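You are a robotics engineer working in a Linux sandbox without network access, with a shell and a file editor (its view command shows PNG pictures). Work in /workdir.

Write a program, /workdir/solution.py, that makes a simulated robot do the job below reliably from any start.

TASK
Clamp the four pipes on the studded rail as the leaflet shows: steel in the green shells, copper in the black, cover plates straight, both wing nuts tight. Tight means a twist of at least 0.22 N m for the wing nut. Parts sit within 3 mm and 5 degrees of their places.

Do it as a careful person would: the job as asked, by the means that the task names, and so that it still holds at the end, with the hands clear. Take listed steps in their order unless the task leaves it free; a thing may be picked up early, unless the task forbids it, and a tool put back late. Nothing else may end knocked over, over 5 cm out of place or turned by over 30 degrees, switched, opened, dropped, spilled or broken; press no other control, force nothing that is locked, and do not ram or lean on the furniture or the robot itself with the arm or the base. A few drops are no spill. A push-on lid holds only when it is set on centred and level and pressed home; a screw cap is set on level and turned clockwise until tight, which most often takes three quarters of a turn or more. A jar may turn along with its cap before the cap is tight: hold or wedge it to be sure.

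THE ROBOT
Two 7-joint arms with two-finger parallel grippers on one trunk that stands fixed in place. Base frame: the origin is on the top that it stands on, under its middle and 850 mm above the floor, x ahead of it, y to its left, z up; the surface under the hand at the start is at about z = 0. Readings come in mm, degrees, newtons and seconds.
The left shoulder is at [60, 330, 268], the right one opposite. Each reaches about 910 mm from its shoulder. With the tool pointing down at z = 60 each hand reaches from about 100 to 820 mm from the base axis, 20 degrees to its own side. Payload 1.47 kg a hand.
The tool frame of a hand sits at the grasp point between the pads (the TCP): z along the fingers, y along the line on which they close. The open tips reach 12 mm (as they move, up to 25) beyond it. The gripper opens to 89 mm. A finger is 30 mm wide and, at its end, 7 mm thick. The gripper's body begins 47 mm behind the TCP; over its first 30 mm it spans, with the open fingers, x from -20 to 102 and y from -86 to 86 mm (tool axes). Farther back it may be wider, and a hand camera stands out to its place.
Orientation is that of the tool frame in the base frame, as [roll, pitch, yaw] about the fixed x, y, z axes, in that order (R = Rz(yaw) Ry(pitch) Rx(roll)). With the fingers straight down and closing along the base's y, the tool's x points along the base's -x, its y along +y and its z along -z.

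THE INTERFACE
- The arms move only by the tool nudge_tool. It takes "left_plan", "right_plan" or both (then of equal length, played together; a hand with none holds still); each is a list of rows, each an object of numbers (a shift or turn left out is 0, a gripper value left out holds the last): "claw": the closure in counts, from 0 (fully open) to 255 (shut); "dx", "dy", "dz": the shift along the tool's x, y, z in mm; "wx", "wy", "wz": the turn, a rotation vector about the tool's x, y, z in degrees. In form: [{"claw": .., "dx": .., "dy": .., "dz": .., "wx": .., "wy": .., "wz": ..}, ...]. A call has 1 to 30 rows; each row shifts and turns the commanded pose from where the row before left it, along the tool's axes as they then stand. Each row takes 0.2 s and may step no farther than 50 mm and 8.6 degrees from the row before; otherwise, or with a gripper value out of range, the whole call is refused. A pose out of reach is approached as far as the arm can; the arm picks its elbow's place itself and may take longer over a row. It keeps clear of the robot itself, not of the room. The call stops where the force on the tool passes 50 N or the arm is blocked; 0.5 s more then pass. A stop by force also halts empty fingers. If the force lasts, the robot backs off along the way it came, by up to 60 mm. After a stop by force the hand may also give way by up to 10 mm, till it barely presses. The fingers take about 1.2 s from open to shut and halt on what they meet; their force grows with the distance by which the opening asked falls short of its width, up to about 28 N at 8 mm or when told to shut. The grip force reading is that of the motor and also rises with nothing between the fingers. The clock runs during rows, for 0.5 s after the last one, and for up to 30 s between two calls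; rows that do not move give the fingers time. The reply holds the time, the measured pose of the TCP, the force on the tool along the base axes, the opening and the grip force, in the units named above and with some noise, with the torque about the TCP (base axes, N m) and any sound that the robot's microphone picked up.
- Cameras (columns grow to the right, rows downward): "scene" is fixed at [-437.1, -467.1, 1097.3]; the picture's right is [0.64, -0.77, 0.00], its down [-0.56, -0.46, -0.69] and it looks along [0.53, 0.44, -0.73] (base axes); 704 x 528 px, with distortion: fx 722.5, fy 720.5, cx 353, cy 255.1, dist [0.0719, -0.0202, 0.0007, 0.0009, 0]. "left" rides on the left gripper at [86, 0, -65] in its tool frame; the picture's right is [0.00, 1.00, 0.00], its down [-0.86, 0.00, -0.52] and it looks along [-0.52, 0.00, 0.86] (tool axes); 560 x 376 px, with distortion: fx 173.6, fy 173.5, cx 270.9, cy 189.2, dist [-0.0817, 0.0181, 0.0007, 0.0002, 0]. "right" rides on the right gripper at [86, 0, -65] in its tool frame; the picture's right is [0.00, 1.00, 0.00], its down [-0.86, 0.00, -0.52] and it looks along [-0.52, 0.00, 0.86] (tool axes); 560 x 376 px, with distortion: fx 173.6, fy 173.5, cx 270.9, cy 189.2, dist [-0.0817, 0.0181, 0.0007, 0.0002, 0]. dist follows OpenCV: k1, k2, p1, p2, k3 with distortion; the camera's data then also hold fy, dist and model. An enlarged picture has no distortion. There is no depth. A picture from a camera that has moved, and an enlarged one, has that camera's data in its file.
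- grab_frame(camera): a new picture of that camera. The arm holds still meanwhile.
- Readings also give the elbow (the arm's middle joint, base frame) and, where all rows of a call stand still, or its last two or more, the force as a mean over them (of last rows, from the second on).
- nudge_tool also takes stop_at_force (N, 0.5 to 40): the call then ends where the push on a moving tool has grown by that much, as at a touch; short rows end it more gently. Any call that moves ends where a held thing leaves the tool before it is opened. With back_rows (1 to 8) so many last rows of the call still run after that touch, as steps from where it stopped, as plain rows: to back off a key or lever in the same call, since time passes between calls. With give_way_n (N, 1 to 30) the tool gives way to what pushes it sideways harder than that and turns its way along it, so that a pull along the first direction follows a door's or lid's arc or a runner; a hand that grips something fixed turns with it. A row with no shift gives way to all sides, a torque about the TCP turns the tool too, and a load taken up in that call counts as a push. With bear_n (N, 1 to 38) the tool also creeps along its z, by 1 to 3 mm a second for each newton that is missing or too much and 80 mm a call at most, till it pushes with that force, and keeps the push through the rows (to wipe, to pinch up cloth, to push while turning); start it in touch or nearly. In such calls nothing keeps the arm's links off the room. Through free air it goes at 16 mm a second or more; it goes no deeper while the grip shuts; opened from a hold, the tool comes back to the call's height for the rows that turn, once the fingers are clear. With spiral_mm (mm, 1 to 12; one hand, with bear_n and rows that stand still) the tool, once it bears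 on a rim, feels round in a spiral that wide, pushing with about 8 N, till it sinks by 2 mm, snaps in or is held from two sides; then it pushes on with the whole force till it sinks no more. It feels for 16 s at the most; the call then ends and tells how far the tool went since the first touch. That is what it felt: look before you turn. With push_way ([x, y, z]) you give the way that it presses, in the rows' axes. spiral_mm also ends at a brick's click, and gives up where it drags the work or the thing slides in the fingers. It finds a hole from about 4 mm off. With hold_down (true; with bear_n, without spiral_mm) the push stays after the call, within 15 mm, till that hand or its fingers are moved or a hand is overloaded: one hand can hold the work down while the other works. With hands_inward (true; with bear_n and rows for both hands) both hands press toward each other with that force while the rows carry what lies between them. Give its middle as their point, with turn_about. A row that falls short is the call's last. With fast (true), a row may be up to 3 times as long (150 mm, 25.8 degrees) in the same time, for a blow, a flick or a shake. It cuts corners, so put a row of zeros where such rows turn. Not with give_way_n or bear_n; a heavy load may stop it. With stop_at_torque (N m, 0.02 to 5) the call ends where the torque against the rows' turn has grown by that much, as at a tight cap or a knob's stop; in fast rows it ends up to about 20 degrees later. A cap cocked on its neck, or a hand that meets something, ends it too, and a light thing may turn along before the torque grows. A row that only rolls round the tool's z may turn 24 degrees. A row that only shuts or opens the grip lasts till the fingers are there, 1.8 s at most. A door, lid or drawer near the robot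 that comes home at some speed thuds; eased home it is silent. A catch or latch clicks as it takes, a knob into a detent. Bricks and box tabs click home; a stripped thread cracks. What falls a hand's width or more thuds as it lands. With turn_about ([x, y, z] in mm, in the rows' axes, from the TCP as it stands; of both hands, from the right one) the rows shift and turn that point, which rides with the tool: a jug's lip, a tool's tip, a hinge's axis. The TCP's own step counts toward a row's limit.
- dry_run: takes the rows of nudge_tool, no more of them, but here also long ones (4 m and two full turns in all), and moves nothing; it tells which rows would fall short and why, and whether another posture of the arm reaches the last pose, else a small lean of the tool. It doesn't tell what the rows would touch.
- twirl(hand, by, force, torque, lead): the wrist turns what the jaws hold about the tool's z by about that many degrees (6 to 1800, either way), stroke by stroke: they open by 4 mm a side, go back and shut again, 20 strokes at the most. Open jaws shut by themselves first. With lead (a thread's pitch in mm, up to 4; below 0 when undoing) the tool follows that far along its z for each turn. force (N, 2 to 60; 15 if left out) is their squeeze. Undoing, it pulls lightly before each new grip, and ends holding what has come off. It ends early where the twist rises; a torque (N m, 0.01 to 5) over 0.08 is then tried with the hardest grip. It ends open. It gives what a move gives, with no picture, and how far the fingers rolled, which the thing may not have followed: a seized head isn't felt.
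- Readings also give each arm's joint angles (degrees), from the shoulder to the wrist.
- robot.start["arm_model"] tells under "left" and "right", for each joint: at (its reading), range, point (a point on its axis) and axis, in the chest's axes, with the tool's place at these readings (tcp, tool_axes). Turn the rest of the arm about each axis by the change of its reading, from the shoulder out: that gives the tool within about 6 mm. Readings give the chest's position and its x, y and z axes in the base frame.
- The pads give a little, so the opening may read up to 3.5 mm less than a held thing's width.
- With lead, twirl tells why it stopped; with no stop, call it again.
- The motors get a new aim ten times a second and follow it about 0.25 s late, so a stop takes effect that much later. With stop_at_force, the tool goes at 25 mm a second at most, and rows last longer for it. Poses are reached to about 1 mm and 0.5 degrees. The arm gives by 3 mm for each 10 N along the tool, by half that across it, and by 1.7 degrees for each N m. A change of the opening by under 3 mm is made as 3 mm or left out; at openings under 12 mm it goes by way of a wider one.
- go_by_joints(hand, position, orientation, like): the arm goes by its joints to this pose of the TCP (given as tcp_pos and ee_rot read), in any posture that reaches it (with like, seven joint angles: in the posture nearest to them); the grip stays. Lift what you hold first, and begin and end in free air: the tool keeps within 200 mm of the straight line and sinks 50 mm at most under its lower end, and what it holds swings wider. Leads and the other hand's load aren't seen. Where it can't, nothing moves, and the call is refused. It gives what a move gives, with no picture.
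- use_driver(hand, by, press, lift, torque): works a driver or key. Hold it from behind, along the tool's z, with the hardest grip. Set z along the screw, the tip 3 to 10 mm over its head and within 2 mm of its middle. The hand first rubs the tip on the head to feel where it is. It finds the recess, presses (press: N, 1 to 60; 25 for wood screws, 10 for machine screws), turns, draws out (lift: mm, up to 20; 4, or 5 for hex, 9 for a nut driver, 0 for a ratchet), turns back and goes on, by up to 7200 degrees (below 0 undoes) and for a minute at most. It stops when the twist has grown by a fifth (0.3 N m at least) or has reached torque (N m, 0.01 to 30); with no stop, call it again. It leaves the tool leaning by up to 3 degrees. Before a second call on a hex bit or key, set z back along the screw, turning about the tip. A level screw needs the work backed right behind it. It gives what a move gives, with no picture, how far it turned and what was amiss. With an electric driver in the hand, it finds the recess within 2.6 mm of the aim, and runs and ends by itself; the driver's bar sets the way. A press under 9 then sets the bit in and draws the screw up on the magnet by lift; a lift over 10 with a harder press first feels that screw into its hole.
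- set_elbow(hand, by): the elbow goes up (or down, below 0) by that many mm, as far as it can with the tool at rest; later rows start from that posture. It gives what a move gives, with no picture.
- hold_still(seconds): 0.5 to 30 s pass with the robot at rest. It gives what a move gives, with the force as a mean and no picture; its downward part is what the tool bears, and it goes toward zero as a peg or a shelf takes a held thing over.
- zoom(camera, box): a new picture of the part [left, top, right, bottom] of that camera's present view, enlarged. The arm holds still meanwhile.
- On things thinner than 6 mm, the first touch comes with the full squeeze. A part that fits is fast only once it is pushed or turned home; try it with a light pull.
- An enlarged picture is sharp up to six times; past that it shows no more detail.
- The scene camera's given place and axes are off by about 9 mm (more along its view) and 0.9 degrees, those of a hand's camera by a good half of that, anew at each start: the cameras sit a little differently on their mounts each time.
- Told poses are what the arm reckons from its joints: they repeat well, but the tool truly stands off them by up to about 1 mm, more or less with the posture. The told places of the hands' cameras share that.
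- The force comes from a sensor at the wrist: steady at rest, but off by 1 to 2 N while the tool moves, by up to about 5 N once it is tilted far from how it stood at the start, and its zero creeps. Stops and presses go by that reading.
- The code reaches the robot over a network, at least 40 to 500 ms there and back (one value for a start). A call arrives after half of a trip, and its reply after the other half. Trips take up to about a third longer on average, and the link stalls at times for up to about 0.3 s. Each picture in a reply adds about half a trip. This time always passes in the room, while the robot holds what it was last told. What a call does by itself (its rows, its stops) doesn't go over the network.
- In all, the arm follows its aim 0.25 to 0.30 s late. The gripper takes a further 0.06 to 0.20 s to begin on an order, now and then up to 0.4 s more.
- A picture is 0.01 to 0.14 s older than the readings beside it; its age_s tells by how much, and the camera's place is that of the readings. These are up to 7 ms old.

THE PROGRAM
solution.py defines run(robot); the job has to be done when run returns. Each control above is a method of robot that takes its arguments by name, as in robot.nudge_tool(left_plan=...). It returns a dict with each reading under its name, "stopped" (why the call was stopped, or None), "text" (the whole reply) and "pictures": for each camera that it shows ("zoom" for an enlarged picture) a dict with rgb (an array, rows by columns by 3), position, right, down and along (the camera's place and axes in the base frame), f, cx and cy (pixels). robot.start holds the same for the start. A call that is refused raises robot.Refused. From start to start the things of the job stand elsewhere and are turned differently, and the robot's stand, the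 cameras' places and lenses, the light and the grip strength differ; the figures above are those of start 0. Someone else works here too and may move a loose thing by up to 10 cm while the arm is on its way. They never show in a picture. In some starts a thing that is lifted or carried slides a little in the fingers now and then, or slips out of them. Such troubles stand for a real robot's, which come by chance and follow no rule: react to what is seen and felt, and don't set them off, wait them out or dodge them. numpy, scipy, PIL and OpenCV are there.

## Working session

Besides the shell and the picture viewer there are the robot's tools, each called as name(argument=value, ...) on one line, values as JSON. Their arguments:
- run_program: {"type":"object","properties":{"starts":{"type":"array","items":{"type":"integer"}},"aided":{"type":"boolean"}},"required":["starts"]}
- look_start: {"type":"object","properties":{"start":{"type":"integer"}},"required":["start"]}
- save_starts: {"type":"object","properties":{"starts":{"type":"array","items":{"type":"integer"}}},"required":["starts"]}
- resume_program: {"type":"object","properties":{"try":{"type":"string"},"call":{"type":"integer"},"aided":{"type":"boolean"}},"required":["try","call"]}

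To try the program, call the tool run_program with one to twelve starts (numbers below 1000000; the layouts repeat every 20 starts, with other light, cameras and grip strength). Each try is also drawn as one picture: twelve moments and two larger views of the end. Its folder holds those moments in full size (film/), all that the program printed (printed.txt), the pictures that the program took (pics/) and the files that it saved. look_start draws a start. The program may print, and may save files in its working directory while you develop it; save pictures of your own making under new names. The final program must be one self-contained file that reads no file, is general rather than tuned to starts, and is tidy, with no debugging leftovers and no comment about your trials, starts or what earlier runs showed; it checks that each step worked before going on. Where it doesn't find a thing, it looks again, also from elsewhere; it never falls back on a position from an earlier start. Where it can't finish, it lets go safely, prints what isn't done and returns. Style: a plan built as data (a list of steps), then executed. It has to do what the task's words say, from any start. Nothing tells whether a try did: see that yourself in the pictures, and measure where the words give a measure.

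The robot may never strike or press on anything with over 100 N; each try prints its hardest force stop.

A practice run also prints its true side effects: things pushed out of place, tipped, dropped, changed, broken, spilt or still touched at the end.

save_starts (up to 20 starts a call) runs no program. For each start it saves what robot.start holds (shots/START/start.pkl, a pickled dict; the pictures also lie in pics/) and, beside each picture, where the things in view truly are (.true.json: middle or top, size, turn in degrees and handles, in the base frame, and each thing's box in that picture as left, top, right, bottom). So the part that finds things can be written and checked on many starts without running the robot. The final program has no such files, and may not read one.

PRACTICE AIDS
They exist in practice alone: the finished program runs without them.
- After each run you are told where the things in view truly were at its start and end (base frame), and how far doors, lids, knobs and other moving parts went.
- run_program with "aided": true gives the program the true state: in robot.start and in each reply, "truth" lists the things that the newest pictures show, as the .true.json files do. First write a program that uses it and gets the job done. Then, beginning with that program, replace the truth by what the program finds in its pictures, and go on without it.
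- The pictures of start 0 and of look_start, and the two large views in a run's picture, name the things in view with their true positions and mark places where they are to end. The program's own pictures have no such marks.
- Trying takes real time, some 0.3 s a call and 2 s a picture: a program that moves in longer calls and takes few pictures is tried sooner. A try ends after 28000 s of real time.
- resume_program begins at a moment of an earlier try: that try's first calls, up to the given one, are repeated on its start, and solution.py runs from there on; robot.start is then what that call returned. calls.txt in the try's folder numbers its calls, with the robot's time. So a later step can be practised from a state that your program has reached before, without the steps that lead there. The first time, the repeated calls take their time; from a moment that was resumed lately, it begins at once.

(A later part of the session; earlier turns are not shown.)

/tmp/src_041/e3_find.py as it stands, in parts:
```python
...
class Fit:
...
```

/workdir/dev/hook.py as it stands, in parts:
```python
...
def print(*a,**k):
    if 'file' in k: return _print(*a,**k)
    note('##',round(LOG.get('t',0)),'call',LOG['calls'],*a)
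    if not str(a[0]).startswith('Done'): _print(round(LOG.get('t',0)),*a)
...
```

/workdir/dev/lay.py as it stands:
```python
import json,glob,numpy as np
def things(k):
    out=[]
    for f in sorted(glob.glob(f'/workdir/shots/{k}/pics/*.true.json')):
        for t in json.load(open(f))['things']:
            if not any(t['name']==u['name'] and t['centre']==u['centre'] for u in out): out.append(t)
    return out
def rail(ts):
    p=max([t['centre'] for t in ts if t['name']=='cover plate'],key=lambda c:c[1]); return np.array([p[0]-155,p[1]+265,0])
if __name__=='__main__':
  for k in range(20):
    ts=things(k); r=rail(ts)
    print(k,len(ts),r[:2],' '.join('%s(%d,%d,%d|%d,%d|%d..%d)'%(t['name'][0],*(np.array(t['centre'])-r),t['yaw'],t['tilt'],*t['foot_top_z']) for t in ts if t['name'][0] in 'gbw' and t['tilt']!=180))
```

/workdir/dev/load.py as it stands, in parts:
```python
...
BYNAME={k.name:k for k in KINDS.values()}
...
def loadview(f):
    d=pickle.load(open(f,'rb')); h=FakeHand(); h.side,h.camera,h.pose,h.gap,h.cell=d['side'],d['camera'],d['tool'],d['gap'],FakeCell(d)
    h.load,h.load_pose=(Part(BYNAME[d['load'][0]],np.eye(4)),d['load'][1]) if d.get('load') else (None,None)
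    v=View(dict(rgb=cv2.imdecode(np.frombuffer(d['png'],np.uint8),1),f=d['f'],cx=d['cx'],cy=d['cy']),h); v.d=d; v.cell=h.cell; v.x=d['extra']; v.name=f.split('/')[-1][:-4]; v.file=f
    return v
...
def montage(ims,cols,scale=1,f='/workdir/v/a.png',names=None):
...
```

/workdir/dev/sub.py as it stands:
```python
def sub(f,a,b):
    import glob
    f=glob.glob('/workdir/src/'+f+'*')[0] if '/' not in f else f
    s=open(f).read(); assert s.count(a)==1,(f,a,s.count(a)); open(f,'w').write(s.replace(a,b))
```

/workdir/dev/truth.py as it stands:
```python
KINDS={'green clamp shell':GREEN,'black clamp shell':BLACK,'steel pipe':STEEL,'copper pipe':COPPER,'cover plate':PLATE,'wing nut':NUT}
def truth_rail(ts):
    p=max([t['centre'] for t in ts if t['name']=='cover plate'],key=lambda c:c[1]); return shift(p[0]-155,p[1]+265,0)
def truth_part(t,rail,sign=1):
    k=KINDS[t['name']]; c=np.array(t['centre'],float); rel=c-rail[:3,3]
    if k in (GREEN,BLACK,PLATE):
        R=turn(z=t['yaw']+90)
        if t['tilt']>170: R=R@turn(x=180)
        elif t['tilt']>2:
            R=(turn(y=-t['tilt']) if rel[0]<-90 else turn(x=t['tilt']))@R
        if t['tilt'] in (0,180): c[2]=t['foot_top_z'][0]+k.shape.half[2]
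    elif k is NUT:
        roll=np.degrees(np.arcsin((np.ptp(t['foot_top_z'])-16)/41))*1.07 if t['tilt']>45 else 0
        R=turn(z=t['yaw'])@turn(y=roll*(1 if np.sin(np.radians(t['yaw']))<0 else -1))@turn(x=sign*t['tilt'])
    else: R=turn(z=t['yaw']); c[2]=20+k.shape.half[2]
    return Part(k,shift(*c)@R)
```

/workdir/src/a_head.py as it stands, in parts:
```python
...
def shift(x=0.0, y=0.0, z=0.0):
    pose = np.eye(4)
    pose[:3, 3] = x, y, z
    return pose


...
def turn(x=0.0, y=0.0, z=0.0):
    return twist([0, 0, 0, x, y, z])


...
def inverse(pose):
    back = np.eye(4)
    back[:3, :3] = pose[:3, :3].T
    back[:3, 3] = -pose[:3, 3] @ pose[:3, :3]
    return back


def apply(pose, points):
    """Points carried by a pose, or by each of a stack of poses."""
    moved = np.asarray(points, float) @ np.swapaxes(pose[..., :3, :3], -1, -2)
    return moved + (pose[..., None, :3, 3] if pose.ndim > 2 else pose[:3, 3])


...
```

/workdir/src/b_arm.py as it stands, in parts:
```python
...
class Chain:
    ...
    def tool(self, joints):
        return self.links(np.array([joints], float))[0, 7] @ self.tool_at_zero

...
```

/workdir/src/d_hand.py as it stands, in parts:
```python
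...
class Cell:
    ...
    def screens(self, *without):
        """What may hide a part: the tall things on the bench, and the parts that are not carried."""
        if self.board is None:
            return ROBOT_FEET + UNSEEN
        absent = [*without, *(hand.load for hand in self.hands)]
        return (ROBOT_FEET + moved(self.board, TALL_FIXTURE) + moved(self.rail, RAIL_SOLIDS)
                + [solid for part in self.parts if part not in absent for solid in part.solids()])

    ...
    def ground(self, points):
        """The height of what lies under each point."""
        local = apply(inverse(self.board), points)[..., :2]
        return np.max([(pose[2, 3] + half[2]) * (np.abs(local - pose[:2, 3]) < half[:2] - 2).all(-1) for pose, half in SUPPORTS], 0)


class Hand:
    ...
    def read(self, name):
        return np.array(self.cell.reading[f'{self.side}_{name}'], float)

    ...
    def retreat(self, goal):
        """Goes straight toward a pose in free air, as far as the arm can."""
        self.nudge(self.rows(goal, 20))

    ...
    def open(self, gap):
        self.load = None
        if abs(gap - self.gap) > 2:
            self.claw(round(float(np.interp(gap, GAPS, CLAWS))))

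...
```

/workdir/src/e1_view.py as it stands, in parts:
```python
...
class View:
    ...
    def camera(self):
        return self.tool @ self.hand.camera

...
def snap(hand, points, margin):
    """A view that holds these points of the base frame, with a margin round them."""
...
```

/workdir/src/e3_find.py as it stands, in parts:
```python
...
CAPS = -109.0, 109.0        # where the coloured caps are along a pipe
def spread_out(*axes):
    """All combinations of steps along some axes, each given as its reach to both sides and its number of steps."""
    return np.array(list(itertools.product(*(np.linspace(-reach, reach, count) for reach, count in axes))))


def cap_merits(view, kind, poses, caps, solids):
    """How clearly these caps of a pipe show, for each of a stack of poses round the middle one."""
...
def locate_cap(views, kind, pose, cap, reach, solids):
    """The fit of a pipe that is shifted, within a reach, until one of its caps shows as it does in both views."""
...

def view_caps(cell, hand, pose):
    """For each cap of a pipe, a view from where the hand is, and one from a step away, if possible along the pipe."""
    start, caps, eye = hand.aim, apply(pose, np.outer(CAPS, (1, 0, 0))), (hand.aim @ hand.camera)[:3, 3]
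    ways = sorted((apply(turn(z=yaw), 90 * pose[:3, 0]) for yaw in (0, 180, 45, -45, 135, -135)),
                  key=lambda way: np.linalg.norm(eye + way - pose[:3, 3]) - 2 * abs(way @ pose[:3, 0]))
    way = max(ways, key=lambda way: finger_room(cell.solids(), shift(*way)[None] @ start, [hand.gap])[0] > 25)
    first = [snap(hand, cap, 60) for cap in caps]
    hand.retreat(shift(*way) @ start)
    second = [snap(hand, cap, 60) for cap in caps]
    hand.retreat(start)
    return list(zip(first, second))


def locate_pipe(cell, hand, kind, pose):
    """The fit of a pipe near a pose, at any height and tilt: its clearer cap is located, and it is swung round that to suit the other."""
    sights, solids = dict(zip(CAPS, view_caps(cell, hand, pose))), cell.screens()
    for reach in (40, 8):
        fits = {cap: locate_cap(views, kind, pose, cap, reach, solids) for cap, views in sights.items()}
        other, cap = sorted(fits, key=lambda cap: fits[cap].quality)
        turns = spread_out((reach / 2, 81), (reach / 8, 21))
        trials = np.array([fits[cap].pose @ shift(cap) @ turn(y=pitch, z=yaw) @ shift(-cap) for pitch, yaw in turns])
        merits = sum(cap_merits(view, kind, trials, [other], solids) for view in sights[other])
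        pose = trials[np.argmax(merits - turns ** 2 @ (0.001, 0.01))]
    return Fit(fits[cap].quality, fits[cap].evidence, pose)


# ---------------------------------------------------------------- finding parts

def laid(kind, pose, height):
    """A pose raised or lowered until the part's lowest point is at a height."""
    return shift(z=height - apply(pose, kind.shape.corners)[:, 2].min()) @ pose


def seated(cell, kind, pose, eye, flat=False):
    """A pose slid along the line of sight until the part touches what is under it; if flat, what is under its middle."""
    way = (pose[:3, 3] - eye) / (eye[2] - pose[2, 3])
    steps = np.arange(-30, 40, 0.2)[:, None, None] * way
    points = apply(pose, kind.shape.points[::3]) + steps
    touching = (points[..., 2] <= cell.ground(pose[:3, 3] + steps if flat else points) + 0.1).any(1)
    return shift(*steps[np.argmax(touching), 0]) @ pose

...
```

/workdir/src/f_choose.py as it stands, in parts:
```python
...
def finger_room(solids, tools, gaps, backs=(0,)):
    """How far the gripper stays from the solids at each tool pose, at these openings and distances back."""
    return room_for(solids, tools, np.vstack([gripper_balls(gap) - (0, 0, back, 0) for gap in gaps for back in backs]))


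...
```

```bash
cd /workdir; cat > /tmp/t_loc5.py <<'EOF'
exec(open('/workdir/dev/load.py').read())
import re
errs=[]
for run in sorted(glob.glob('runs/%s_*'%sys.argv[1])):
    last=[]
    for line in open(run+'/log.txt'):
        if line.startswith('   cap'): last.append(re.findall(r"v\d+_viewcaps-.",line))
        m=re.match(r'\s+locate (\w+) pipe \[([^\]]*)\] (\S+) -> .* q (\S+) (err \[([^\]]*)\])?',line)
        if not m: continue
        names=last[:2]; last=[]
        pairs=[tuple(loadview(run+'/'+n+'.pkl') for n in p) for p in names]
        a=pairs[0][0]; kind=BYNAME[m[1]+' pipe']
        def view_caps(cell,hand,pose): return pairs
        P=shift(*a.cell.board[:3,3]+np.array(m[2].split(),float))@turn(z=float(m[3]))
        t=time.time(); f=locate_pipe(a.cell,None,kind,P)
        T=a.d['truth']; T=T['things'] if isinstance(T,dict) else T
        ts=[t_ for t_ in T if m[1] in t_['name']]
        if not ts: continue
        tr=min(ts,key=lambda t_:np.linalg.norm(np.array(t_['centre'])-f.pose[:3,3])); e=f.pose[:3,3]-tr['centre']
        old=np.array(m[6].split(),float) if m[6] else np.zeros(3)
        errs.append((np.linalg.norm(e),np.linalg.norm(old)))
        if max(errs[-1])>3.5: print(run[-3:],a.name[:4],m[1],'new',e.round(1),'q %.2f'%f.quality,'pitch %.0f'%np.degrees(np.arcsin(f.pose[2,0])),'| old',old,'q',m[4],'%.1fs'%(time.time()-t))
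E=np.array(errs); print(len(E),np.median(E,0),(E>3.5).sum(0),(E>8).sum(0))
EOF
cat > /tmp/ed6.py <<'EOF'
exec(open('dev/sub.py').read())
s=open('src/e3_find.py').read()
a=s.index('def view_caps('); b=s.index('# ---------------------------------------------------------------- finding parts')
s=s[:a]+'''def view_caps(cell, hand, pose):
    """For each cap of a pipe, a view from where the hand is, and one from a step away, if possible along the pipe."""
    start, caps = hand.aim, apply(pose, np.outer(CAPS, (1, 0, 0)))

    def drawback(way):
        seen = apply(inverse(start @ hand.camera), caps - way)
        cramped = finger_room(cell.solids(), shift(*way)[None] @ start, [hand.gap])[0] < 25
        return (np.abs(seen[:, :2]) / seen[:, 2:] / (1.5, 1)).max() - abs(way @ pose[:3, 0]) / 300 + 10 * cramped

    way = min((apply(turn(z=yaw), 90 * pose[:3, 0]) for yaw in (0, 180, 45, -45, 135, -135)), key=drawback)
    first = [snap(hand, cap, 75) for cap in caps]
    hand.retreat(shift(*way) @ start)
    second = [snap(hand, cap, 75) for cap in caps]
    hand.retreat(start)
    return list(zip(first, second))


def rolled(pose, way):
    """A pipe's pose, turned about its axis until its z points this way as nearly as it can."""
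    _, y, z = way @ pose[:3, :3]
    return pose @ turn(x=np.degrees(np.arctan2(-y, z)))


def locate_pipe(cell, hand, kind, pose):
    """The fit of a pipe near a pose, at any height and tilt: its clearer cap is located, and it is swung round that to suit the other."""
    sights, solids = dict(zip(CAPS, view_caps(cell, hand, pose))), cell.screens()
    toward_eye = sights[CAPS[0]][0].camera[:3, 3] - pose[:3, 3]
    for reach in (40, 16, 6):
        pose = rolled(pose, toward_eye)
        fits = {cap: locate_cap(views, kind, pose, cap, reach, solids) for cap, views in sights.items()}
        other, cap = sorted(fits, key=lambda cap: fits[cap].quality)
        turns = spread_out((reach, 161), (reach / 8, 15))
        trials = np.array([fits[cap].pose @ shift(cap) @ turn(y=pitch, z=yaw) @ shift(-cap) for pitch, yaw in turns])
        merits = sum(cap_merits(view, kind, trials, [other], solids) for view in sights[other])
        pose = trials[np.argmax(merits - turns ** 2 @ (0.0003, 0.01))]
    points = apply(pose, kind.shape.points)
    sunk = max((cell.ground(points) - points[:, 2]).max(), 0)
    return Fit(fits[cap].quality, fits[cap].evidence, shift(*sunk * toward_eye / toward_eye[2]) @ rolled(pose, UP))


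'''+s[b:]
open('src/e3_find.py','w').write(s)
EOF
python3 /tmp/ed6.py; time python3 /tmp/t_loc5.py 050
```

```text
200 v041 copper new [-0.2 -1.9  4.2] q 0.73 pitch 3 | old [ 0.2 -1.4  2.8] q 0.71 0.7s
200 v090 steel new [ 1.6 -3.3  3.5] q 0.94 pitch 2 | old [5.8 0.  0. ] q 0.93 0.7s
200 v106 steel new [-1.3 -0.7  3.2] q 1.06 pitch 4 | old [-0.2 -0.1  0.4] q 1.06 0.7s
200 v188 copper new [ 4.  -2.3  5.5] q 1.17 pitch 0 | old [ 0.1  0.2 -0.8] q 1.22 1.0s
201 v049 steel new [ 1.9 -1.   2.3] q 1.38 pitch 9 | old [-0.6 -3.5  4.6] q 0.76 0.8s
201 v075 steel new [2.5 0.5 2.9] q 1.10 pitch -2 | old [ 1.1  0.7 -3.6] q 1.11 0.7s
201 v132 steel new [-0.7 -0.2  6.1] q 1.05 pitch 4 | old [ 0.7 -0.3 -0.1] q 1.10 0.7s
203 v058 steel new [-1.2  0.1  0.7] q 1.07 pitch 1 | old [ 0.6  0.7 -3.4] q 1.09 0.7s
203 v095 steel new [1.4 0.7 3.4] q 1.26 pitch -3 | old [  4.1   0.9 -17.2] q 1.15 0.7s
203 v120 steel new [  6.5  -6.3 -49.5] q 0.54 pitch 0 | old [  6.3  -6.3 -50.2] q 0.53 0.5s
203 v131 steel new [  5.6  -8.  -49.6] q 0.33 pitch 0 | old [  4.7  -8.1 -52. ] q 0.32 0.6s
203 v140 steel new [  3.4 -18.1 -44.9] q 0.65 pitch 0 | old [  3.2 -18.7 -45.2] q 0.65 0.5s
203 v149 steel new [  6.2  -9.9 -38.5] q 0.20 pitch 0 | old [  0.9 -13.1 -46.5] q 0.20 0.4s
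203 v157 steel new [ -5.6 -22.6 -38.5] q 0.46 pitch 0 | old [ -6.4 -27.2 -46.5] q 0.47 0.5s
203 v167 steel new [  6.4  -5.3 -38.5] q 0.41 pitch 0 | old [  3.7  -5.  -48.4] q 0.41 0.6s
203 v176 steel new [  4.2 -15.  -38.5] q 0.22 pitch 0 | old [ -0.1 -13.9 -48.4] q 0.22 0.5s
203 v185 steel new [  3.1  -5.7 -36.5] q 0.59 pitch 0 | old [  2.5  -5.5 -46.4] q 0.59 0.5s
203 v195 steel new [  0.7  -2.3 -18. ] q 0.86 pitch -9 | old [ -1.  -11.2 -42.1] q 0.60 0.6s
203 v205 steel new [-2.9  0.1  6.3] q 1.66 pitch -19 | old [-1.   0.6 -0.1] q 1.67 0.8s
206 v052 steel new [ 1.4  0.6 -1.7] q 0.85 pitch -2 | old [ -2.2   0.8 -11.9] q 0.81 0.7s
206 v118 steel new [1.3 0.3 4.7] q 1.03 pitch -4 | old [1.8 0.1 6.7] q 1.03 0.7s
206 v132 steel new [-1.3  0.7  3.9] q 0.96 pitch 3 | old [-0.8  0.6  2.2] q 0.96 0.7s
51 [2.09 1.77] [19 16] [ 9 11]
real	0m41.112s
user	0m38.072s
sys	0m2.698s
```

```bash
cd /workdir; cat > /tmp/t_v.py <<'EOF'
exec(open('/workdir/dev/load.py').read())
run='runs/050_start203'
vs=[loadview(glob.glob(run+'/v%03d_*'%n)[0]) for n in (119,120,121,122,123,139,140,141,142,143)]
montage([v.rgb for v in vs],5,0.5,names=[v.name for v in vs])
for v in vs: print(v.name,(v.camera[:3,3]-v.cell.board[:3,3]).round(),v.camera[:3,2])
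EOF
python3 /tmp/t_v.py
```

```text
v119_likelyfits-l-steel [278. 301. 290.] [-0.51 -0.   -0.86]
v120_viewcaps-l [278. 301. 290.] [-0.51 -0.   -0.86]
v121_viewcaps-l [278. 301. 290.] [-0.51 -0.   -0.86]
v122_viewcaps-l [189. 319. 289.] [-0.51 -0.   -0.86]
v123_viewcaps-l [189. 319. 289.] [-0.51 -0.   -0.86]
v139_likelyfits-l-steel [221. 360. 313.] [-0.25 -0.45 -0.86]
v140_viewcaps-l [221. 360. 313.] [-0.25 -0.45 -0.86]
v141_viewcaps-l [221. 360. 313.] [-0.25 -0.45 -0.86]
v142_viewcaps-l [134. 383. 313.] [-0.25 -0.45 -0.86]
v143_viewcaps-l [134. 383. 313.] [-0.25 -0.45 -0.86]
```

View /workdir/v/a.png

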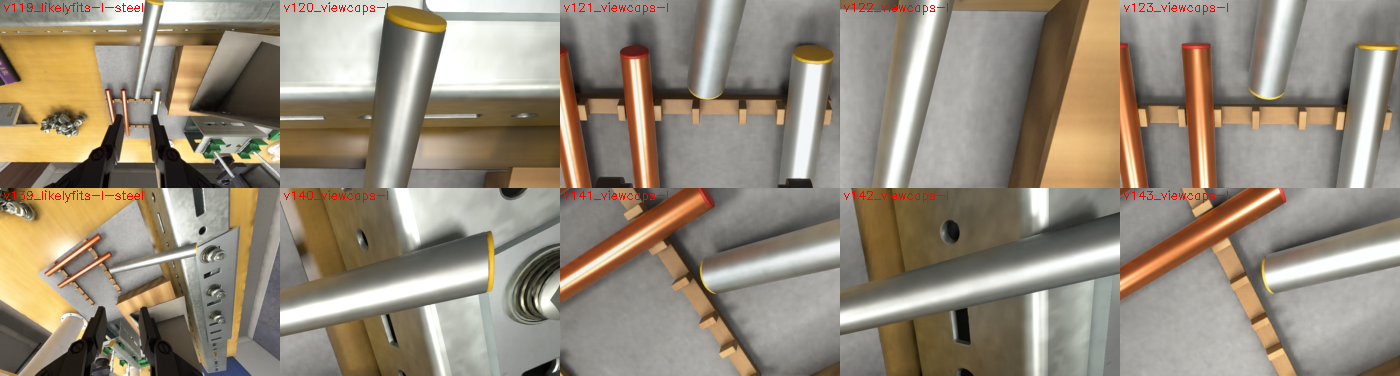

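```bash
cd /workdir; cat > /tmp/ed7.py <<'EOF'
exec(open('dev/sub.py').read())
sub('e3','''        merits = sum(cap_merits(view, kind, trials, [other], solids) for view in sights[other])
        pose = trials[np.argmax(merits - turns ** 2 @ (0.0003, 0.01))]
    points = apply(pose, kind.shape.points)
    sunk = max((cell.ground(points) - points[:, 2]).max(), 0)
''','''        merits = sum(cap_merits(view, kind, trials, [other], []) for view in sights[other])
        pose = trials[np.argmax(merits - turns ** 2 @ (0.0003, 0.01))]
    points = apply(pose, kind.shape.points)
    sunk = max((cell.ground(points) - points[:, 2]).max() - 3, 0)
''')
EOF
python3 /tmp/ed7.py; time python3 /tmp/t_loc5.py 050
```

```text
200 v041 copper new [-0.2 -1.9  4.2] q 0.73 pitch 3 | old [ 0.2 -1.4  2.8] q 0.71 0.8s
200 v090 steel new [ 4.8 -0.5  0.5] q 0.94 pitch 2 | old [5.8 0.  0. ] q 0.93 0.6s
200 v188 copper new [ 2.6 -0.9  2.5] q 1.17 pitch 0 | old [ 0.1  0.2 -0.8] q 1.22 0.8s
201 v049 steel new [ 1.2 -1.4  0.4] q 1.38 pitch 9 | old [-0.6 -3.5  4.6] q 0.76 0.7s
201 v075 steel new [2.5 0.5 2.9] q 1.10 pitch -2 | old [ 1.1  0.7 -3.6] q 1.11 0.6s
201 v132 steel new [-0.7 -0.2  6.1] q 1.05 pitch 4 | old [ 0.7 -0.3 -0.1] q 1.10 0.7s
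203 v058 steel new [-1.2  0.1  0.7] q 1.07 pitch 1 | old [ 0.6  0.7 -3.4] q 1.09 0.7s
203 v095 steel new [1.4 0.7 3.4] q 1.26 pitch -3 | old [  4.1   0.9 -17.2] q 1.15 0.7s
203 v120 steel new [  2.8  -1.7 -15.4] q 0.63 pitch -20 | old [  6.3  -6.3 -50.2] q 0.53 0.5s
203 v131 steel new [ 0.5 -0.9 -5.9] q 0.28 pitch -24 | old [  4.7  -8.1 -52. ] q 0.32 0.6s
203 v140 steel new [ 1.3 -0.6 -5.2] q 0.73 pitch -24 | old [  3.2 -18.7 -45.2] q 0.65 0.6s
203 v149 steel new [ 4.  -3.8 -8.1] q 0.21 pitch -18 | old [  0.9 -13.1 -46.5] q 0.20 0.5s
203 v157 steel new [ 0.2 -1.1 -1.2] q 1.41 pitch -25 | old [ -6.4 -27.2 -46.5] q 0.47 0.7s
203 v167 steel new [ 0.5 -0.  -3. ] q 0.48 pitch -24 | old [  3.7  -5.  -48.4] q 0.41 0.6s
203 v176 steel new [ 1.5 -3.1 -8.4] q 0.24 pitch -21 | old [ -0.1 -13.9 -48.4] q 0.22 0.6s
203 v185 steel new [  2.7  -6.1 -41.8] q 0.58 pitch 1 | old [  2.5  -5.5 -46.4] q 0.59 0.5s
203 v195 steel new [  1.3  -3.9 -21. ] q 0.86 pitch -9 | old [ -1.  -11.2 -42.1] q 0.60 0.5s
206 v052 steel new [ 1.4  0.6 -1.7] q 0.85 pitch -2 | old [ -2.2   0.8 -11.9] q 0.81 0.7s
206 v118 steel new [1.3 0.3 4.7] q 1.03 pitch -4 | old [1.8 0.1 6.7] q 1.03 0.6s
206 v132 steel new [-1.3  0.7  3.9] q 0.96 pitch 3 | old [-0.8  0.6  2.2] q 0.96 0.6s
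51 [1.89 1.77] [15 16] [ 5 11]
real	0m39.132s
user	0m36.406s
sys	0m2.431s
```

```bash
cd /workdir; cat > /tmp/ed8.py <<'EOF'
exec(open('dev/sub.py').read())
sub('e3','''        pose = trials[np.argmax(merits - turns ** 2 @ (0.0003, 0.01))]
''','''        pose = trials[np.argmax(merits - 0.01 * turns[:, 1] ** 2 - SLOPEW * np.abs(trials[:, 2, 0]))]
''')
EOF
python3 /tmp/ed8.py; sed -i 's/^errs=\[\]/errs=[]; SLOPEW=float(sys.argv[2])/' /tmp/t_loc5.py; (python3 /tmp/t_loc5.py 050 1.0 > /tmp/o1 &  python3 /tmp/t_loc5.py 050 2.0 > /tmp/o2; wait); cut -c1-90 /tmp/o1; cut -c1-90 /tmp/o2
```

```text
200 v037 copper new [-1.2 -0.8  3.2] q 0.71 pitch 3 | old [-0.8 -0.6  2.3] q 0.70 0.7s
200 v041 copper new [-0.2 -1.9  4.1] q 0.73 pitch 3 | old [ 0.2 -1.4  2.8] q 0.71 0.6s
200 v090 steel new [ 4.8 -0.5  0.5] q 0.94 pitch 2 | old [5.8 0.  0. ] q 0.93 0.7s
200 v188 copper new [ 2.6 -0.9  2.5] q 1.17 pitch 0 | old [ 0.1  0.2 -0.8] q 1.22 0.8s
201 v049 steel new [ 1.2 -1.4  0.4] q 1.38 pitch 9 | old [-0.6 -3.5  4.6] q 0.76 0.7s
201 v075 steel new [3.1 0.5 3.5] q 1.08 pitch -2 | old [ 1.1  0.7 -3.6] q 1.11 0.6s
201 v132 steel new [-0.7 -0.4  5.7] q 1.05 pitch 4 | old [ 0.7 -0.3 -0.1] q 1.10 0.8s
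203 v058 steel new [-1.1  0.2  0.6] q 1.07 pitch 1 | old [ 0.6  0.7 -3.4] q 1.09 0.7s
203 v095 steel new [1.4 0.7 3.1] q 1.26 pitch -3 | old [  4.1   0.9 -17.2] q 1.15 0.7s
203 v120 steel new [  2.4  -1.5 -13.1] q 0.63 pitch -21 | old [  6.3  -6.3 -50.2] q 0.53 0
203 v131 steel new [ 0.5 -0.9 -5.9] q 0.28 pitch -24 | old [  4.7  -8.1 -52. ] q 0.32 0.6s
203 v140 steel new [  7.1  -7.5 -26.1] q 0.73 pitch -12 | old [  3.2 -18.7 -45.2] q 0.65 0
203 v149 steel new [  4.7  -5.7 -15.6] q 0.21 pitch -14 | old [  0.9 -13.1 -46.5] q 0.20 0
203 v157 steel new [ 0.2 -1.1 -1.2] q 1.41 pitch -25 | old [ -6.4 -27.2 -46.5] q 0.47 0.9s
203 v167 steel new [ 0.7 -0.2 -5. ] q 0.48 pitch -23 | old [  3.7  -5.  -48.4] q 0.41 0.7s
203 v176 steel new [ 1.  -2.6 -6. ] q 0.24 pitch -22 | old [ -0.1 -13.9 -48.4] q 0.22 0.7s
203 v185 steel new [  3.3  -5.  -39.5] q 0.59 pitch -0 | old [  2.5  -5.5 -46.4] q 0.59 0.
203 v195 steel new [ -0.7  -5.  -38.5] q 0.70 pitch -0 | old [ -1.  -11.2 -42.1] q 0.60 0.
206 v052 steel new [ 1.4  0.6 -1.7] q 0.85 pitch -2 | old [ -2.2   0.8 -11.9] q 0.81 0.6s
206 v118 steel new [1.3 0.3 4.2] q 1.03 pitch -3 | old [1.8 0.1 6.7] q 1.03 0.6s
206 v132 steel new [-1.3  0.7  3.8] q 0.96 pitch 3 | old [-0.8  0.6  2.2] q 0.96 0.7s
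51 [1.96 1.77] [16 16] [ 5 11]
200 v037 copper new [-1.2 -0.8  3.2] q 0.71 pitch 3 | old [-0.8 -0.6  2.3] q 0.70 0.9s
200 v041 copper new [-0.1 -1.6  3.4] q 0.73 pitch 3 | old [ 0.2 -1.4  2.8] q 0.71 0.8s
200 v090 steel new [ 4.8 -0.5  0.5] q 0.94 pitch 2 | old [5.8 0.  0. ] q 0.93 0.7s
200 v188 copper new [ 2.5 -0.9  2.4] q 1.17 pitch 0 | old [ 0.1  0.2 -0.8] q 1.22 0.8s
201 v049 steel new [ 1.2 -1.4  0.4] q 1.38 pitch 9 | old [-0.6 -3.5  4.6] q 0.76 0.7s
201 v075 steel new [3.1 0.7 2.8] q 1.08 pitch -2 | old [ 1.1  0.7 -3.6] q 1.11 0.6s
203 v058 steel new [-1.1  0.2  0.6] q 1.07 pitch 1 | old [ 0.6  0.7 -3.4] q 1.09 0.9s
203 v095 steel new [ 1.7 -0.9  1.3] q 1.27 pitch -2 | old [  4.1   0.9 -17.2] q 1.15 0.7s
203 v120 steel new [  2.4  -1.  -11.6] q 0.63 pitch -21 | old [  6.3  -6.3 -50.2] q 0.53 0
203 v131 steel new [  4.1  -5.8 -40.9] q 0.33 pitch -6 | old [  4.7  -8.1 -52. ] q 0.32 0.
203 v140 steel new [  3.4 -18.1 -44.9] q 0.65 pitch 0 | old [  3.2 -18.7 -45.2] q 0.65 0.6
203 v149 steel new [  5.9  -8.5 -28.6] q 0.21 pitch -7 | old [  0.9 -13.1 -46.5] q 0.20 0.
203 v157 steel new [ -3.9 -24.6 -41.5] q 0.45 pitch -0 | old [ -6.4 -27.2 -46.5] q 0.47 0.
203 v167 steel new [ 0.8 -0.2 -5.1] q 0.48 pitch -23 | old [  3.7  -5.  -48.4] q 0.41 0.7s
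203 v176 steel new [  5.2 -13.5 -40. ] q 0.25 pitch -1 | old [ -0.1 -13.9 -48.4] q 0.22 0.
203 v185 steel new [  3.3  -5.  -39.5] q 0.59 pitch -0 | old [  2.5  -5.5 -46.4] q 0.59 0.
203 v195 steel new [ -0.6  -4.5 -38.5] q 0.70 pitch 0 | old [ -1.  -11.2 -42.1] q 0.60 0.6
206 v052 steel new [ 1.7 -0.8 -1.7] q 0.85 pitch -2 | old [ -2.2   0.8 -11.9] q 0.81 0.7s
206 v118 steel new [ 0.2  0.2 -0.8] q 1.03 pitch 0 | old [1.8 0.1 6.7] q 1.03 0.7s
206 v132 steel new [-1.3  0.7  3.8] q 0.96 pitch 3 | old [-0.8  0.6  2.2] q 0.96 0.7s
209 v095 steel new [  1.7  19.  -11.6] q 0.97 pitch 1 | old [-0.9  0.2 -0.2] q 1.29 0.8s
51 [1.89 1.77] [16 16] [ 9 11]
```

```bash
cd /workdir; cat > /tmp/ed9.py <<'EOF'
exec(open('dev/sub.py').read())
sub('e3','''        pose = trials[np.argmax(merits - 0.01 * turns[:, 1] ** 2 - SLOPEW * np.abs(trials[:, 2, 0]))]
''','''        pose = trials[np.argmax(merits - turns ** 2 @ (0.0003, 0.01))]
''')
EOF
python3 /tmp/ed9.py; awk '/## 1[12][0-9][0-9] /{f=1} f' runs/050_start203/log.txt | grep -v "   cap \|rail \[\|in hand" | cut -c1-200 | sed -n 1,110p
```

```text
## 1122 call 786 LAID steel pipe 117 366 -2
  identify v234_discover-l-steel [ 55. 245.  32.] -> [ 56.1 240.4  32.5] yaw 1.1 up [ 0. -0.  1.] q 0.00 err [  0.4 -60.7   0.5] (yaw 180.0 tilt 15)
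  locate steel pipe [116.5 383.5  30. ] 0.0 -> [118.  379.5  36.4] yaw -1.2 pitch 1.5 q 1.55 err [0.3 0.5 0.4] (yaw 179.0 tilt 21)
 take 796 steel pipe [ 55.4 300.9  32.5] left FINAL w 25.0 o 41 at [ 0.   0.  -7.8] lean 0 -> 0 goal [ 24.   -0.  134.1] tip 0
  identify v240_remeasure-l-steel [ 55. 301.  32.] -> [ 55.4 301.2  32.5] yaw -0.1 up [ 0. -0.  1.] q 0.76 err [-0.4  0.2  0.5] (yaw 180.0 tilt 15)
  gap 24.8 force [-1.2 -0.1  1.9] [ 0.2  0.  -0.2  0.  -0.1  0. ]
REFUSED go_by_joints was refused: it found no way there; nothing moved {'hand': 'left', 'position': [417.9602372763715, 88.80462952887603, 500.4229707026417], 'orientation': [128.159779452546, -28.368
    move 814 {'bear_n': 6} [  0.9  -1.  -11.6] turn -0 gap 25 F [-1.5  1.6  6. ] T [-0.08  0.03 -0.02] 3.2s 
  release at [ 23.9  -1.3 134.1] [-1.5  1.6  6. ]
  on rail v241_measuremounted-l-steel [ 0.   0.   0.  -0.   0.  -0.1] q 1.56 err [ 0.2 -0.4  0.1] (yaw -90.0 tilt 16)
 take 817 steel pipe [118.  379.5  36.4] left FINAL w 25.0 o 41 at [100.    0.   -7.8] lean 1 -> 0 goal [-24.    0.  134.1] tip 0
  identify v242_remeasure-l-steel [118. 380.  36.] -> [118.4 377.4  36.4] yaw -0.7 up [ 0.03 -0.    1.  ] q 0.54 err [ 0.7 -1.7  0.4] (yaw 179.0 tilt 21)
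  gap 25.3 force [-0.2  1.3  0. ] [ 0.2  0.  -0.2  0.   0.1  0. ]
    move 831 {'bear_n': 6} [  0.3  -0.4 -12.1] turn -0 gap 25 F [-0.6 -1.5  2.8] T [-0.08  0.03 -0.01] 3.2s 
  release at [-24.7  -0.1 137.3] [-0.6 -1.5  2.8]
  on rail v243_measuremounted-l-steel [ 0.4 -0.2  0.  -0.   0.   0.4] q 0.97 err [-0.7 -1.5  0.1] (yaw 90.0 tilt 19)
## 1195 call 834 OK
 take 834 green shell [ -46.2 -389.8   21. ] left FINAL w 30.0 o 46 at [-0.   0.   0.2] lean 0 -> 0 goal [  0.1  62.5 143.1] tip 180
  identify v244_remeasure-l-green [ -46. -390.   21.] -> [ -45.5 -390.    21. ] yaw -0.0 up [ 0.  0. -1.] q 0.95 err [-0.2 -0.1 -0. ] (yaw -90.0 tilt 180)
  gap 30.1 force [0.1 0.  0. ] [-0.   0.  -0.3  0.   0.   0. ]
    move 847 {'bear_n': 4} [  0.2   0.  -22.6] turn 0 gap 30 F [ 0.   0.  -0.4] T [ 0.    0.01 -0.01] 3.2s 
    move 848 {'bear_n': 4} [  0.5   0.  -43.6] turn 0 gap 30 F [-1.5  0.   4.6] T [ 0.05  0.06 -0.01] 6.6s 
  release at [ -0.4  62.  143.2] [-1.5  0.   4.6]
  on rail v247_measuremounted-l-green [ 0.2  0.2  0.   0.  -0.   0.1] q 0.70 err [ 0.2 -0.3  0.1] (yaw -90.0 tilt 180)
 take 851 green shell [ -45.9 -319.8   21. ] left FINAL w 30.0 o 46 at [-0.   0.   0.2] lean 0 -> 0 goal [ -0.1 -62.5 143.1] tip 180
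  identify v248_remeasure-l-green [ -46. -320.   21.] -> [ -45.6 -320.1   21. ] yaw 0.0 up [ 0.  0. -1.] q 0.93 err [-0.3 -0.1 -0. ] (yaw -90.0 tilt 180)
  gap 30.1 force [0. 0. 0.] [ 0.4  0.  -0.3  0.  -0.1  0. ]
    move 864 {'bear_n': 4} [ -0.2   0.4 -21.8] turn 0 gap 30 F [-0.1 -0.1 -0.2] T [ 0.02 -0.01 -0.01] 3.2s 
    move 865 {'bear_n': 4} [  0.2  -0.3 -44.1] turn -0 gap 30 F [0.7 0.3 3.9] T [ 0.05  0.1  -0.03] 6.6s 
  release at [ -0.1 -62.8 143.5] [0.7 0.3 3.9]
  on rail v251_measuremounted-l-green [-0.5  0.1  0.   0.   0.  -0.1] q 0.70 err [-0.4  0.   0.1] (yaw -90.0 tilt 180)
 take 868 black shell [ 250.6 -268.6   19.2] right FINAL w 30.0 o 38 at [-0.1  0.   0.5] lean 15 -> 15 goal [  0.1  62.5 159.2] tip 0
  identify v252_remeasure-r-black [ 251. -269.   19.] -> [ 250.5 -268.9   19.2] yaw 77.1 up [-0. -0.  1.] q 0.60 err [-0.2 -1.   0.2] (yaw -13.0 tilt 0)
    move 872 {'stop_at_force': 7} [ 1.4  2.6 -8.8] turn -0 gap 38 F [ 0.  -0.6  1.5] T [0.02 0.02 0.04] 2.3s stopped in row 4 (right hand): the force on the tool changed by as muc
## 1267 call 872 black shell, grooves up, on the left stud: the right arm did not get there: stopped in row 4 (right hand): the force on the tool changed by as much as was asked; the commanded pose no
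 take 872 black shell [ 250.5 -268.9   19.2] right FINAL w 30.0 o 38 at [-0.1  0.   0.5] lean 15 -> 15 goal [  0.1  62.5 159.2] tip 0
  identify v253_remeasure-r-black [ 251. -269.   19.] -> [ 243.8 -270.1   46. ] yaw -55.2 up [-1.  0.  0.] q -0.47 err [-6.9 -2.2 27. ] (yaw -13.0 tilt 0)
## 1272 call 874 black shell, grooves up, on the left stud: the black shell is not where it was
  identify v255_likelyfits-r-black [  57. -239.   20.] -> [  51.4 -232.5   27. ] yaw -90.8 up [0. 1. 0.] q -0.12 err [ -4.4 -52.6   8. ] (yaw -90.0 tilt 0)
  identify v256_likelyfits-r-black [   6. -254.   20.] -> [  28.7 -235.1   19.2] yaw 88.6 up [ 0.  0. -1.] q -0.06 err [-27.  -55.1   0.2] (yaw -90.0 tilt 0)
  identify v257_likelyfits-r-black [ -81. -287.   20.] -> [ -73.1 -294.3   28.4] yaw 15.1 up [ 0.03  0.98 -0.19] q 0.25 err [-128.8   25.6    9.4] (yaw -90.0 tilt 180)
  identify v258_likelyfits-r-black [ -73. -294.   28.] -> [ -64.  -294.6   42.2] yaw 9.1 up [ 0.5   0.85 -0.19] q 0.32 err [-119.7   25.3   23.2] (yaw -90.0 tilt 180)
 take 880 black shell [  55.7 -180.4   19.2] right FINAL w 30.0 o 46 at [ 0.  0. -2.] lean 0 -> 0 goal [  0.1  62.5 159.2] tip 0
  identify v259_remeasure-r-black [  56. -180.   19.] -> [  55.3 -180.3   19.2] yaw 179.9 up [0. 0. 1.] q 0.61 err [-0.4 -0.3  0.2] (yaw -90.0 tilt 0)
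    move 888 {'stop_at_force': 5} [  0.    0.7 -14.1] turn 0 gap 46 F [-0.2  0.3  0.3] T [-0.04 -0.02  0.05] 1.8s stopped in row 6 (right hand): the force on the tool changed by as muc
## 1291 call 889 black shell, grooves up, on the left stud: the fingers did not get hold of the black shell
 take 889 black shell [  55.3 -180.3   19.2] right FINAL w 30.0 o 46 at [ 0.  0. -2.] lean 0 -> 0 goal [  0.1  62.5 159.2] tip 0
  identify v260_remeasure-r-black [  55. -180.   19.] -> [  55.1 -180.1   19.2] yaw -0.1 up [-0. -0.  1.] q 0.62 err [-0.6 -0.2  0.2] (yaw -90.0 tilt 0)
    move 893 {'stop_at_force': 5} [ -0.5  -0.3 -14.2] turn 0 gap 46 F [0.1 0.  0.3] T [-0.01  0.03  0.04] 1.7s stopped in row 6 (right hand): the force on the tool changed by as muc
## 1299 call 894 black shell, grooves up, on the left stud: the fingers did not get hold of the black shell
 take 894 black shell [  55.1 -180.1   19.2] right FINAL w 30.0 o 46 at [-9.8  0.  -2.1] lean 15 -> 15 goal [  0.1  62.5 159.2] tip 0
  identify v261_remeasure-r-black [  55. -180.   19.] -> [  58.9 -174.    47.4] yaw 128.5 up [-0.99  0.07  0.08] q 0.68 err [ 3.2  6.  28.4] (yaw -90.0 tilt 0)
## 1305 call 896 black shell, grooves up, on the left stud: the black shell needs another grip
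 take 897 black shell [ -64.  -294.6   42.2] left stage w 14.5 o 31 at [0.4 0.8 0. ] lean 11 -> 30 goal [ -60.4 -249.9   27. ] tip 90
  identify v262_remeasure-l-black [ -64. -295.   42.] -> [ -63.8 -308.6   46. ] yaw 76.7 up [-1. -0. -0.] q -0.64 err [-119.5   11.3   27. ] (yaw -90.0 tilt 180)
## 1327 call 903 black shell, grooves up, on the left stud: the black shell is not where it was
  identify v264_likelyfits-r-black [  51. -191.   20.] -> [  56.2 -180.3   19.2] yaw -0.1 up [0. 0. 1.] q 0.43 err [ 0.5 -0.4  0.2] (yaw -90.0 tilt 0)
  identify v265_likelyfits-r-black [  56. -180.   19.] -> [  56.3 -180.3   19.2] yaw -0.1 up [0. 0. 1.] q 0.42 err [ 0.6 -0.4  0.2] (yaw -90.0 tilt 0)
  identify v266_likelyfits-r-black [ 69. -92.  20.] -> [ 60.7 -71.9  46. ] yaw -0.3 up [-1. -0. -0.] q -0.25 err [  5. 108.  27.] (yaw -90.0 tilt 0)
  identify v268_likelyfits-r-black [ 225. -242.   20.] -> [ 234.4 -241.1   19.3] yaw -5.7 up [-0.  0. -1.] q -0.08 err [-16.3  26.8   0.3] (yaw -13.0 tilt 0)
  identify v269_likelyfits-r-black [ 132. -224.   20.] -> [ 154.1 -235.6   19.3] yaw -1.4 up [-0. -0. -1.] q -0.09 err [-96.6  32.4   0.3] (yaw -13.0 tilt 0)
  identify v270_likelyfits-r-black [ 183. -221.   20.] -> [ 172.1 -234.6   19.3] yaw 173.8 up [-0.  0. -1.] q 0.04 err [-78.6  33.4   0.3] (yaw -13.0 tilt 0)
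  identify v272_likelyfits-r-black [ 240. -254.   20.] -> [ 250.3 -268.7   19.2] yaw 76.8 up [-0.  0.  1.] q 0.55 err [-0.4 -0.8  0.2] (yaw -13.0 tilt 0)
 take 918 black shell [ 250.3 -268.7   19.2] right FINAL w 30.0 o 38 at [-10.   0.  -2.] lean 0 -> 0 goal [  0.1  62.5 159.2] tip 0
  identify v273_remeasure-r-black [ 250. -269.   19.] -> [ 250.4 -268.6   19.2] yaw 77.0 up [-0.  0.  1.] q 0.66 err [-0.3 -0.6  0.2] (yaw -13.0 tilt 0)
    move 924 {'stop_at_force': 5} [ -0.3   0.4 -18.1] turn 0 gap 38 F [ 0.  -0.1  0.5] T [ 0.01 -0.01  0.04] 2.0s stopped in row 7 (right hand): the force on the tool changed by as muc
## 1361 call 925 black shell, grooves up, on the left stud: the fingers did not get hold of the black shell
 take 925 black shell [ 250.4 -268.6   19.2] right FINAL w 30.0 o 38 at [-0.1  0.   0.5] lean 15 -> 15 goal [  0.1  62.5 159.2] tip 0
  identify v274_remeasure-r-black [ 250. -269.   19.] -> [ 243.9 -269.7   46.6] yaw 153.5 up [-1.   -0.02  0.08] q 0.38 err [-6.8 -1.7 27.6] (yaw -13.0 tilt 0)
## 1366 call 927 black shell, grooves up, on the left stud: the black shell needs another grip
 take 928 black shell [ 243.9 -269.7   46.6] right stage w 14.5 o 31 at [-0.6  1.   0. ] lean 61 -> 30 goal [ -60.4 -249.9   27. ] tip 90
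  identify v275_remeasure-r-black [ 244. -270.   47.] -> [ 249.9 -268.4   19.2] yaw 77.1 up [-0.  0.  1.] q 0.61 err [-0.8 -0.4  0.2] (yaw -13.0 tilt 0)
## 1372 call 931 black shell, grooves up, on the left stud: the black shell needs another grip
 take 931 black shell [ 249.9 -268.4   19.2] right FINAL w 30.0 o 38 at [-10.   0.  -2.] lean 0 -> 0 goal [  0.1  62.5 159.2] tip 0
  identify v276_remeasure-r-black [ 250. -268.   19.] -> [ 249.9 -283.1   47.2] yaw -174.9 up [-1.   -0.09  0.02] q 0.14 err [ -0.8 -15.2  28.2] (yaw -13.0 tilt 0)
## 1379 call 935 black shell, grooves up, on the left stud: the black shell is not where it was
  identify v278_likelyfits-r-black [ 249. -266.   20.] -> [ 250.5 -268.6   19.2] yaw 77.1 up [-0.  0.  1.] q 0.55 err [-0.2 -0.7  0.2] (yaw -13.0 tilt 0)
 take 939 black shell [ 250.5 -268.6   19.2] right FINAL w 30.0 o 38 at [-0.1  0.   0.5] lean 15 -> 15 goal [  0.1  62.5 159.2] tip 0
  identify v279_remeasure-r-black [ 251. -269.   19.] -> [ 245.4 -261.6   46.6] yaw 157.3 up [-1.   -0.01  0.08] q 0.56 err [-5.3  6.3 27.6] (yaw -13.0 tilt 0)
## 1388 call 942 black shell, grooves up, on the left stud: the black shell needs another grip
 take 943 black shell [ 245.4 -261.6   46.6] right stage w 14.5 o 31 at [-0.6  1.   0. ] lean 61 -> 30 goal [ -60.4 -249.9   27. ] tip 90
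  identify v280_remeasure-r-black [ 245. -262.   47.] -> [ 249.9 -268.2   19.2] yaw 77.2 up [-0.  0.  1.] q 0.60 err [-0.8 -0.3  0.2] (yaw -13.0 tilt 0)
## 1395 call 946 black shell, grooves up, on the left stud: the black shell needs another grip
 take 946 black shell [ 249.9 -268.2   19.2] right FINAL w 30.0 o 38 at [-10.   0.  -2.] lean 0 -> 0 goal [  0.1  62.5 159.2] tip 0
  identify v281_remeasure-r-black [ 250. -268.   19.] -> [ 250.6 -268.1   19.2] yaw 77.1 up [-0. -0.  1.] q 0.68 err [-0.2 -0.2  0.2] (yaw -13.0 tilt 0)
    move 952 {'stop_at_force': 5} [ -0.7  -0.3 -18.5] turn 0 gap 37 F [-2.7 -0.8  1.8] T [ 0.02 -0.24 -0.02] 2.1s stopped in row 7 (right hand): the force on the tool changed by as muc
## 1411 call 953 black shell, grooves up, on the left stud: the fingers did not get hold of the black shell
 take 953 black shell [ 250.6 -268.1   19.2] right FINAL w 30.0 o 38 at [-0.1  0.   0.5] lean 15 -> 15 goal [  0.1  62.5 159.2] tip 0
  identify v282_remeasure-r-black [ 251. -268.   19.] -> [ 250.5 -268.7   19.2] yaw 77.0 up [-0.  0.  1.] q 0.67 err [-0.3 -0.7  0.2] (yaw -13.0 tilt 0)
  gap 30.1 force [-0.3 -0.1  0.4] [-0.7  0.  -0.8  0.   0.1  0. ]
    move 966 {'bear_n': 4} [ -0.6  -0.2 -22.4] turn -0 gap 30 F [-0.2 -0.3  0.2] T [-0.02 -0.05  0.03] 3.2s 
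    move 967 {'bear_n': 4} [  0.1   0.1 -26.1] turn -0 gap 30 F [-0.3 -1.1  3.3] T [-0.01  0.01  0.04] 5.0s 
  release at [  0.   62.5 159. ] [-0.3 -1.1  3.3]
  on rail v285_measuremounted-r-black [-0.4  0.2 -0.   0.  -0.   0.7] q 0.46 err [ 0.8 -0.8  0.2] (yaw 90.0 tilt 0)
 take 971 black shell [  58.9 -174.    47.4] right stage w 14.5 o 31 at [-6.6 -7.6  0. ] lean 41 -> 45 goal [ -60.6 -354.9   27. ] tip 90
  identify v286_remeasure-r-black [  59. -174.   47.] -> [  44.5 -178.9   47. ] yaw -76.5 up [-1.    0.06 -0.03] q -0.04 err [-11.2   1.   28. ] (yaw -90.0 tilt 0)
## 1449 call 976 black shell, grooves up, on the right stud: the black shell is not where it was
  identify v288_likelyfits-r-black [69. 67. 20.] -> [59.  44.3 21.8] yaw 81.3 up [ 0.03 -0.12 -0.99] q 0.18 err [  59.3  -18.7 -137.2] (yaw 90.0 tilt 0)
  identify v289_likelyfits-r-black [59. 44. 22.] -> [56.  24.1 21.8] yaw 81.6 up [-0.01 -0.12 -0.99] q 0.33 err [  56.3  -38.9 -137.2] (yaw 90.0 tilt 0)
 take 981 black shell [  55.  -390.2   19.2] right stage w 68.0 o 84 at [ 0.   2.2 -3.8] lean 30 -> 60 goal [ -60.5 -294.9   27. ] tip 90
  identify v290_remeasure-r-black [  55. -390.   19.] -> [  55.8 -390.1   19.2] yaw 179.8 up [ 0.  0. -1.] q 0.76 err [ 0.  -0.1  0.2] (yaw -90.0 tilt 180)
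  gap 68.0 force [-0.3 -1.2  4.4] [-0.3  0.   0.3  0.   0.2  0. ]
    move 994 {'stop_at_force': 3} [ -0.9  -0.3 -12.8] turn 0 gap 68 F [ 0.  -0.1  1.4] T [-0.16 -0.13 -0.06] 2.4s stopped in row 8 (right hand): the force on the tool changed by as muc
  release at [ -59.4 -295.1   26.6] [ 0.  -0.1  1.4]
  identify v293_remeasure-r-black [ -60. -295.   27.] -> [ -60.3 -295.4   27. ] yaw -135.2 up [0. 1. 0.] q 0.74 err [-0.1 -0.5 -0. ] (yaw 137.0 tilt 90)
 take 998 black shell [ -60.3 -295.4   27. ] right stage w 68.0 o 84 at [0.  3.7 2.1] lean 30 -> 34 goal [ -60.5 -294.9   25.1] tip 26
  identify v294_remeasure-r-black [ -60. -295.   27.] -> [ -60.7 -294.7   27. ] yaw -135.2 up [-0.  1. -0.] q 0.69 err [-0.5  0.3  0. ] (yaw 137.0 tilt 90)
  gap 68.0 force [ 0.1 -0.3  0.7] [-0.6  0.   0.3  0.  -0.1  0. ]
REFUSED go_by_joints was refused: it found no way there; nothing moved {'hand': 'right', 'position': [184.4672998521212, -135.31848233079552, 89.32918298030677], 'orientation': [180.0, 33.900215185494
    move 1013 {'stop_at_force': 3} [ -0.1   0.4 -12.5] turn 0 gap 68 F [ 0.  -0.5  1. ] T [-0.01  0.02  0.  ] 2.4s stopped in row 8 (right hand): the force on the tool changed by as muc
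```

```bash
cd /workdir; cat > /tmp/t_v.py <<'EOF'
exec(open('/workdir/dev/load.py').read())
run='runs/050_start203'
vs=[loadview(glob.glob(run+'/v%03d_*'%n)[0]) for n in (252,253,259,260,261,273,274,276,281,282)]
montage([v.rgb for v in vs],5,0.5,names=[v.name for v in vs])
for v in vs: print(v.name,(v.tool[:3,3]-v.cell.board[:3,3]).round(),v.tool[:3,2],v.gap)
EOF
python3 /tmp/t_v.py; grep "^87[0-3] \|^88[4-9] \|^89[0-6] " runs/050_start203/moves.txt | cut -c1-230
```

```text
v252_remeasure-r-black [ 245. -292.  106.] [ 0.06  0.25 -0.97] 37.6
v253_remeasure-r-black [ 245. -292.  106.] [ 0.06  0.25 -0.97] 37.6
v259_remeasure-r-black [  55. -181.  108.] [-0. -0. -1.] 46.1
v260_remeasure-r-black [  55. -181.  107.] [-0.  0. -1.] 45.6
v261_remeasure-r-black [  22. -181.  104.] [ 0.26 -0.   -0.97] 45.6
v273_remeasure-r-black [ 248. -279.  107.] [ 0. -0. -1.] 37.6
v274_remeasure-r-black [ 245. -292.  106.] [ 0.06  0.25 -0.97] 37.6
v276_remeasure-r-black [ 248. -278.  106.] [ 0.  0. -1.] 37.6
v281_remeasure-r-black [ 248. -278.  107.] [ 0. -0. -1.] 37.6
v282_remeasure-r-black [ 245. -291.  106.] [ 0.06  0.26 -0.97] 37.6
870 1265 r go_by [ 42.   5. -21. 136.  26.  34. 103.] [ 480.3 -141.8  106.3] 37.6 [0.  0.1 0.1] 0.03 
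872 1267 r nudge stop_a [ 42.   7. -21. 136.  28.  33. 101.] [ 481.7 -139.2   97.5] 37.6 [ 0.  -0.6  1.5] 0.04 stopped in row 4 (right hand): the force on the tool changed by as much as was asked; the commanded pose now lies on th
873 1272 r go_by [ 28.   4.  -7. 136.  24.  33. -76.] [ 480.  -141.7  106.2] 37.6 [-0.1 -0.3  0.2] 0.02 
884 1284 r go_by [  45.   -8.    7.  144.    2.   44. -129.] [290.7 -29.8 127. ] 45.6 [ 0.  -0.3 -0.2] 0.04 
885 1285 r go_by [  45.   -6.    8.  146.    1.   41. -128.] [290.5 -30.9 107.5] 46.1 [-1.4 -1.   2.8] -0.02 
887 1288 r nudge stop_a [  45.   -1.    8.  147.    0.   34. -128.] [290.4 -30.8  71.8] 45.6 [-0.1 -0.4  0.3] 0.04 
888 1290 r nudge stop_a [  45.    2.    8.  148.   -0.   31. -127.] [290.4 -30.1  57.7] 45.6 [-0.2  0.3  0.3] 0.05 stopped in row 6 (right hand): the force on the tool changed by as much as was asked; the commanded pose now lies o
889 1291 r nudge [  44.   -6.    8.  146.    1.   40. -128.] [290.1 -30.7 106.8] 45.6 [-0.1 -0.2  0. ] 0.03 
890 1293 r go_by [  44.   -6.    8.  146.    1.   40. -128.] [290.1 -30.7 106.9] 45.6 [ 0.2 -0.2  0.1] 0.03 
892 1296 r nudge stop_a [  44.   -1.    8.  147.    0.   34. -128.] [290.3 -30.1  72. ] 45.6 [ 0.1 -0.2  0.3] 0.03 
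893 1298 r nudge stop_a [  44.    2.    8.  148.   -0.   31. -127.] [289.8 -30.4  57.8] 45.6 [0.1 0.  0.3] 0.04 stopped in row 6 (right hand): the force on the tool changed by as much as was asked; the commanded pose now lies on t
894 1299 r nudge [  44.   -6.    9.  146.    1.   40. -128.] [290.7 -30.6 106.7] 45.6 [ 0.  -0.3  0.1] 0.04 
895 1305 r go_by [ 46. -13.  16. 156. -19.  31.  78.] [257.2 -30.7 103.7] 45.6 [0.2 0.  0.1] 0.03 
```

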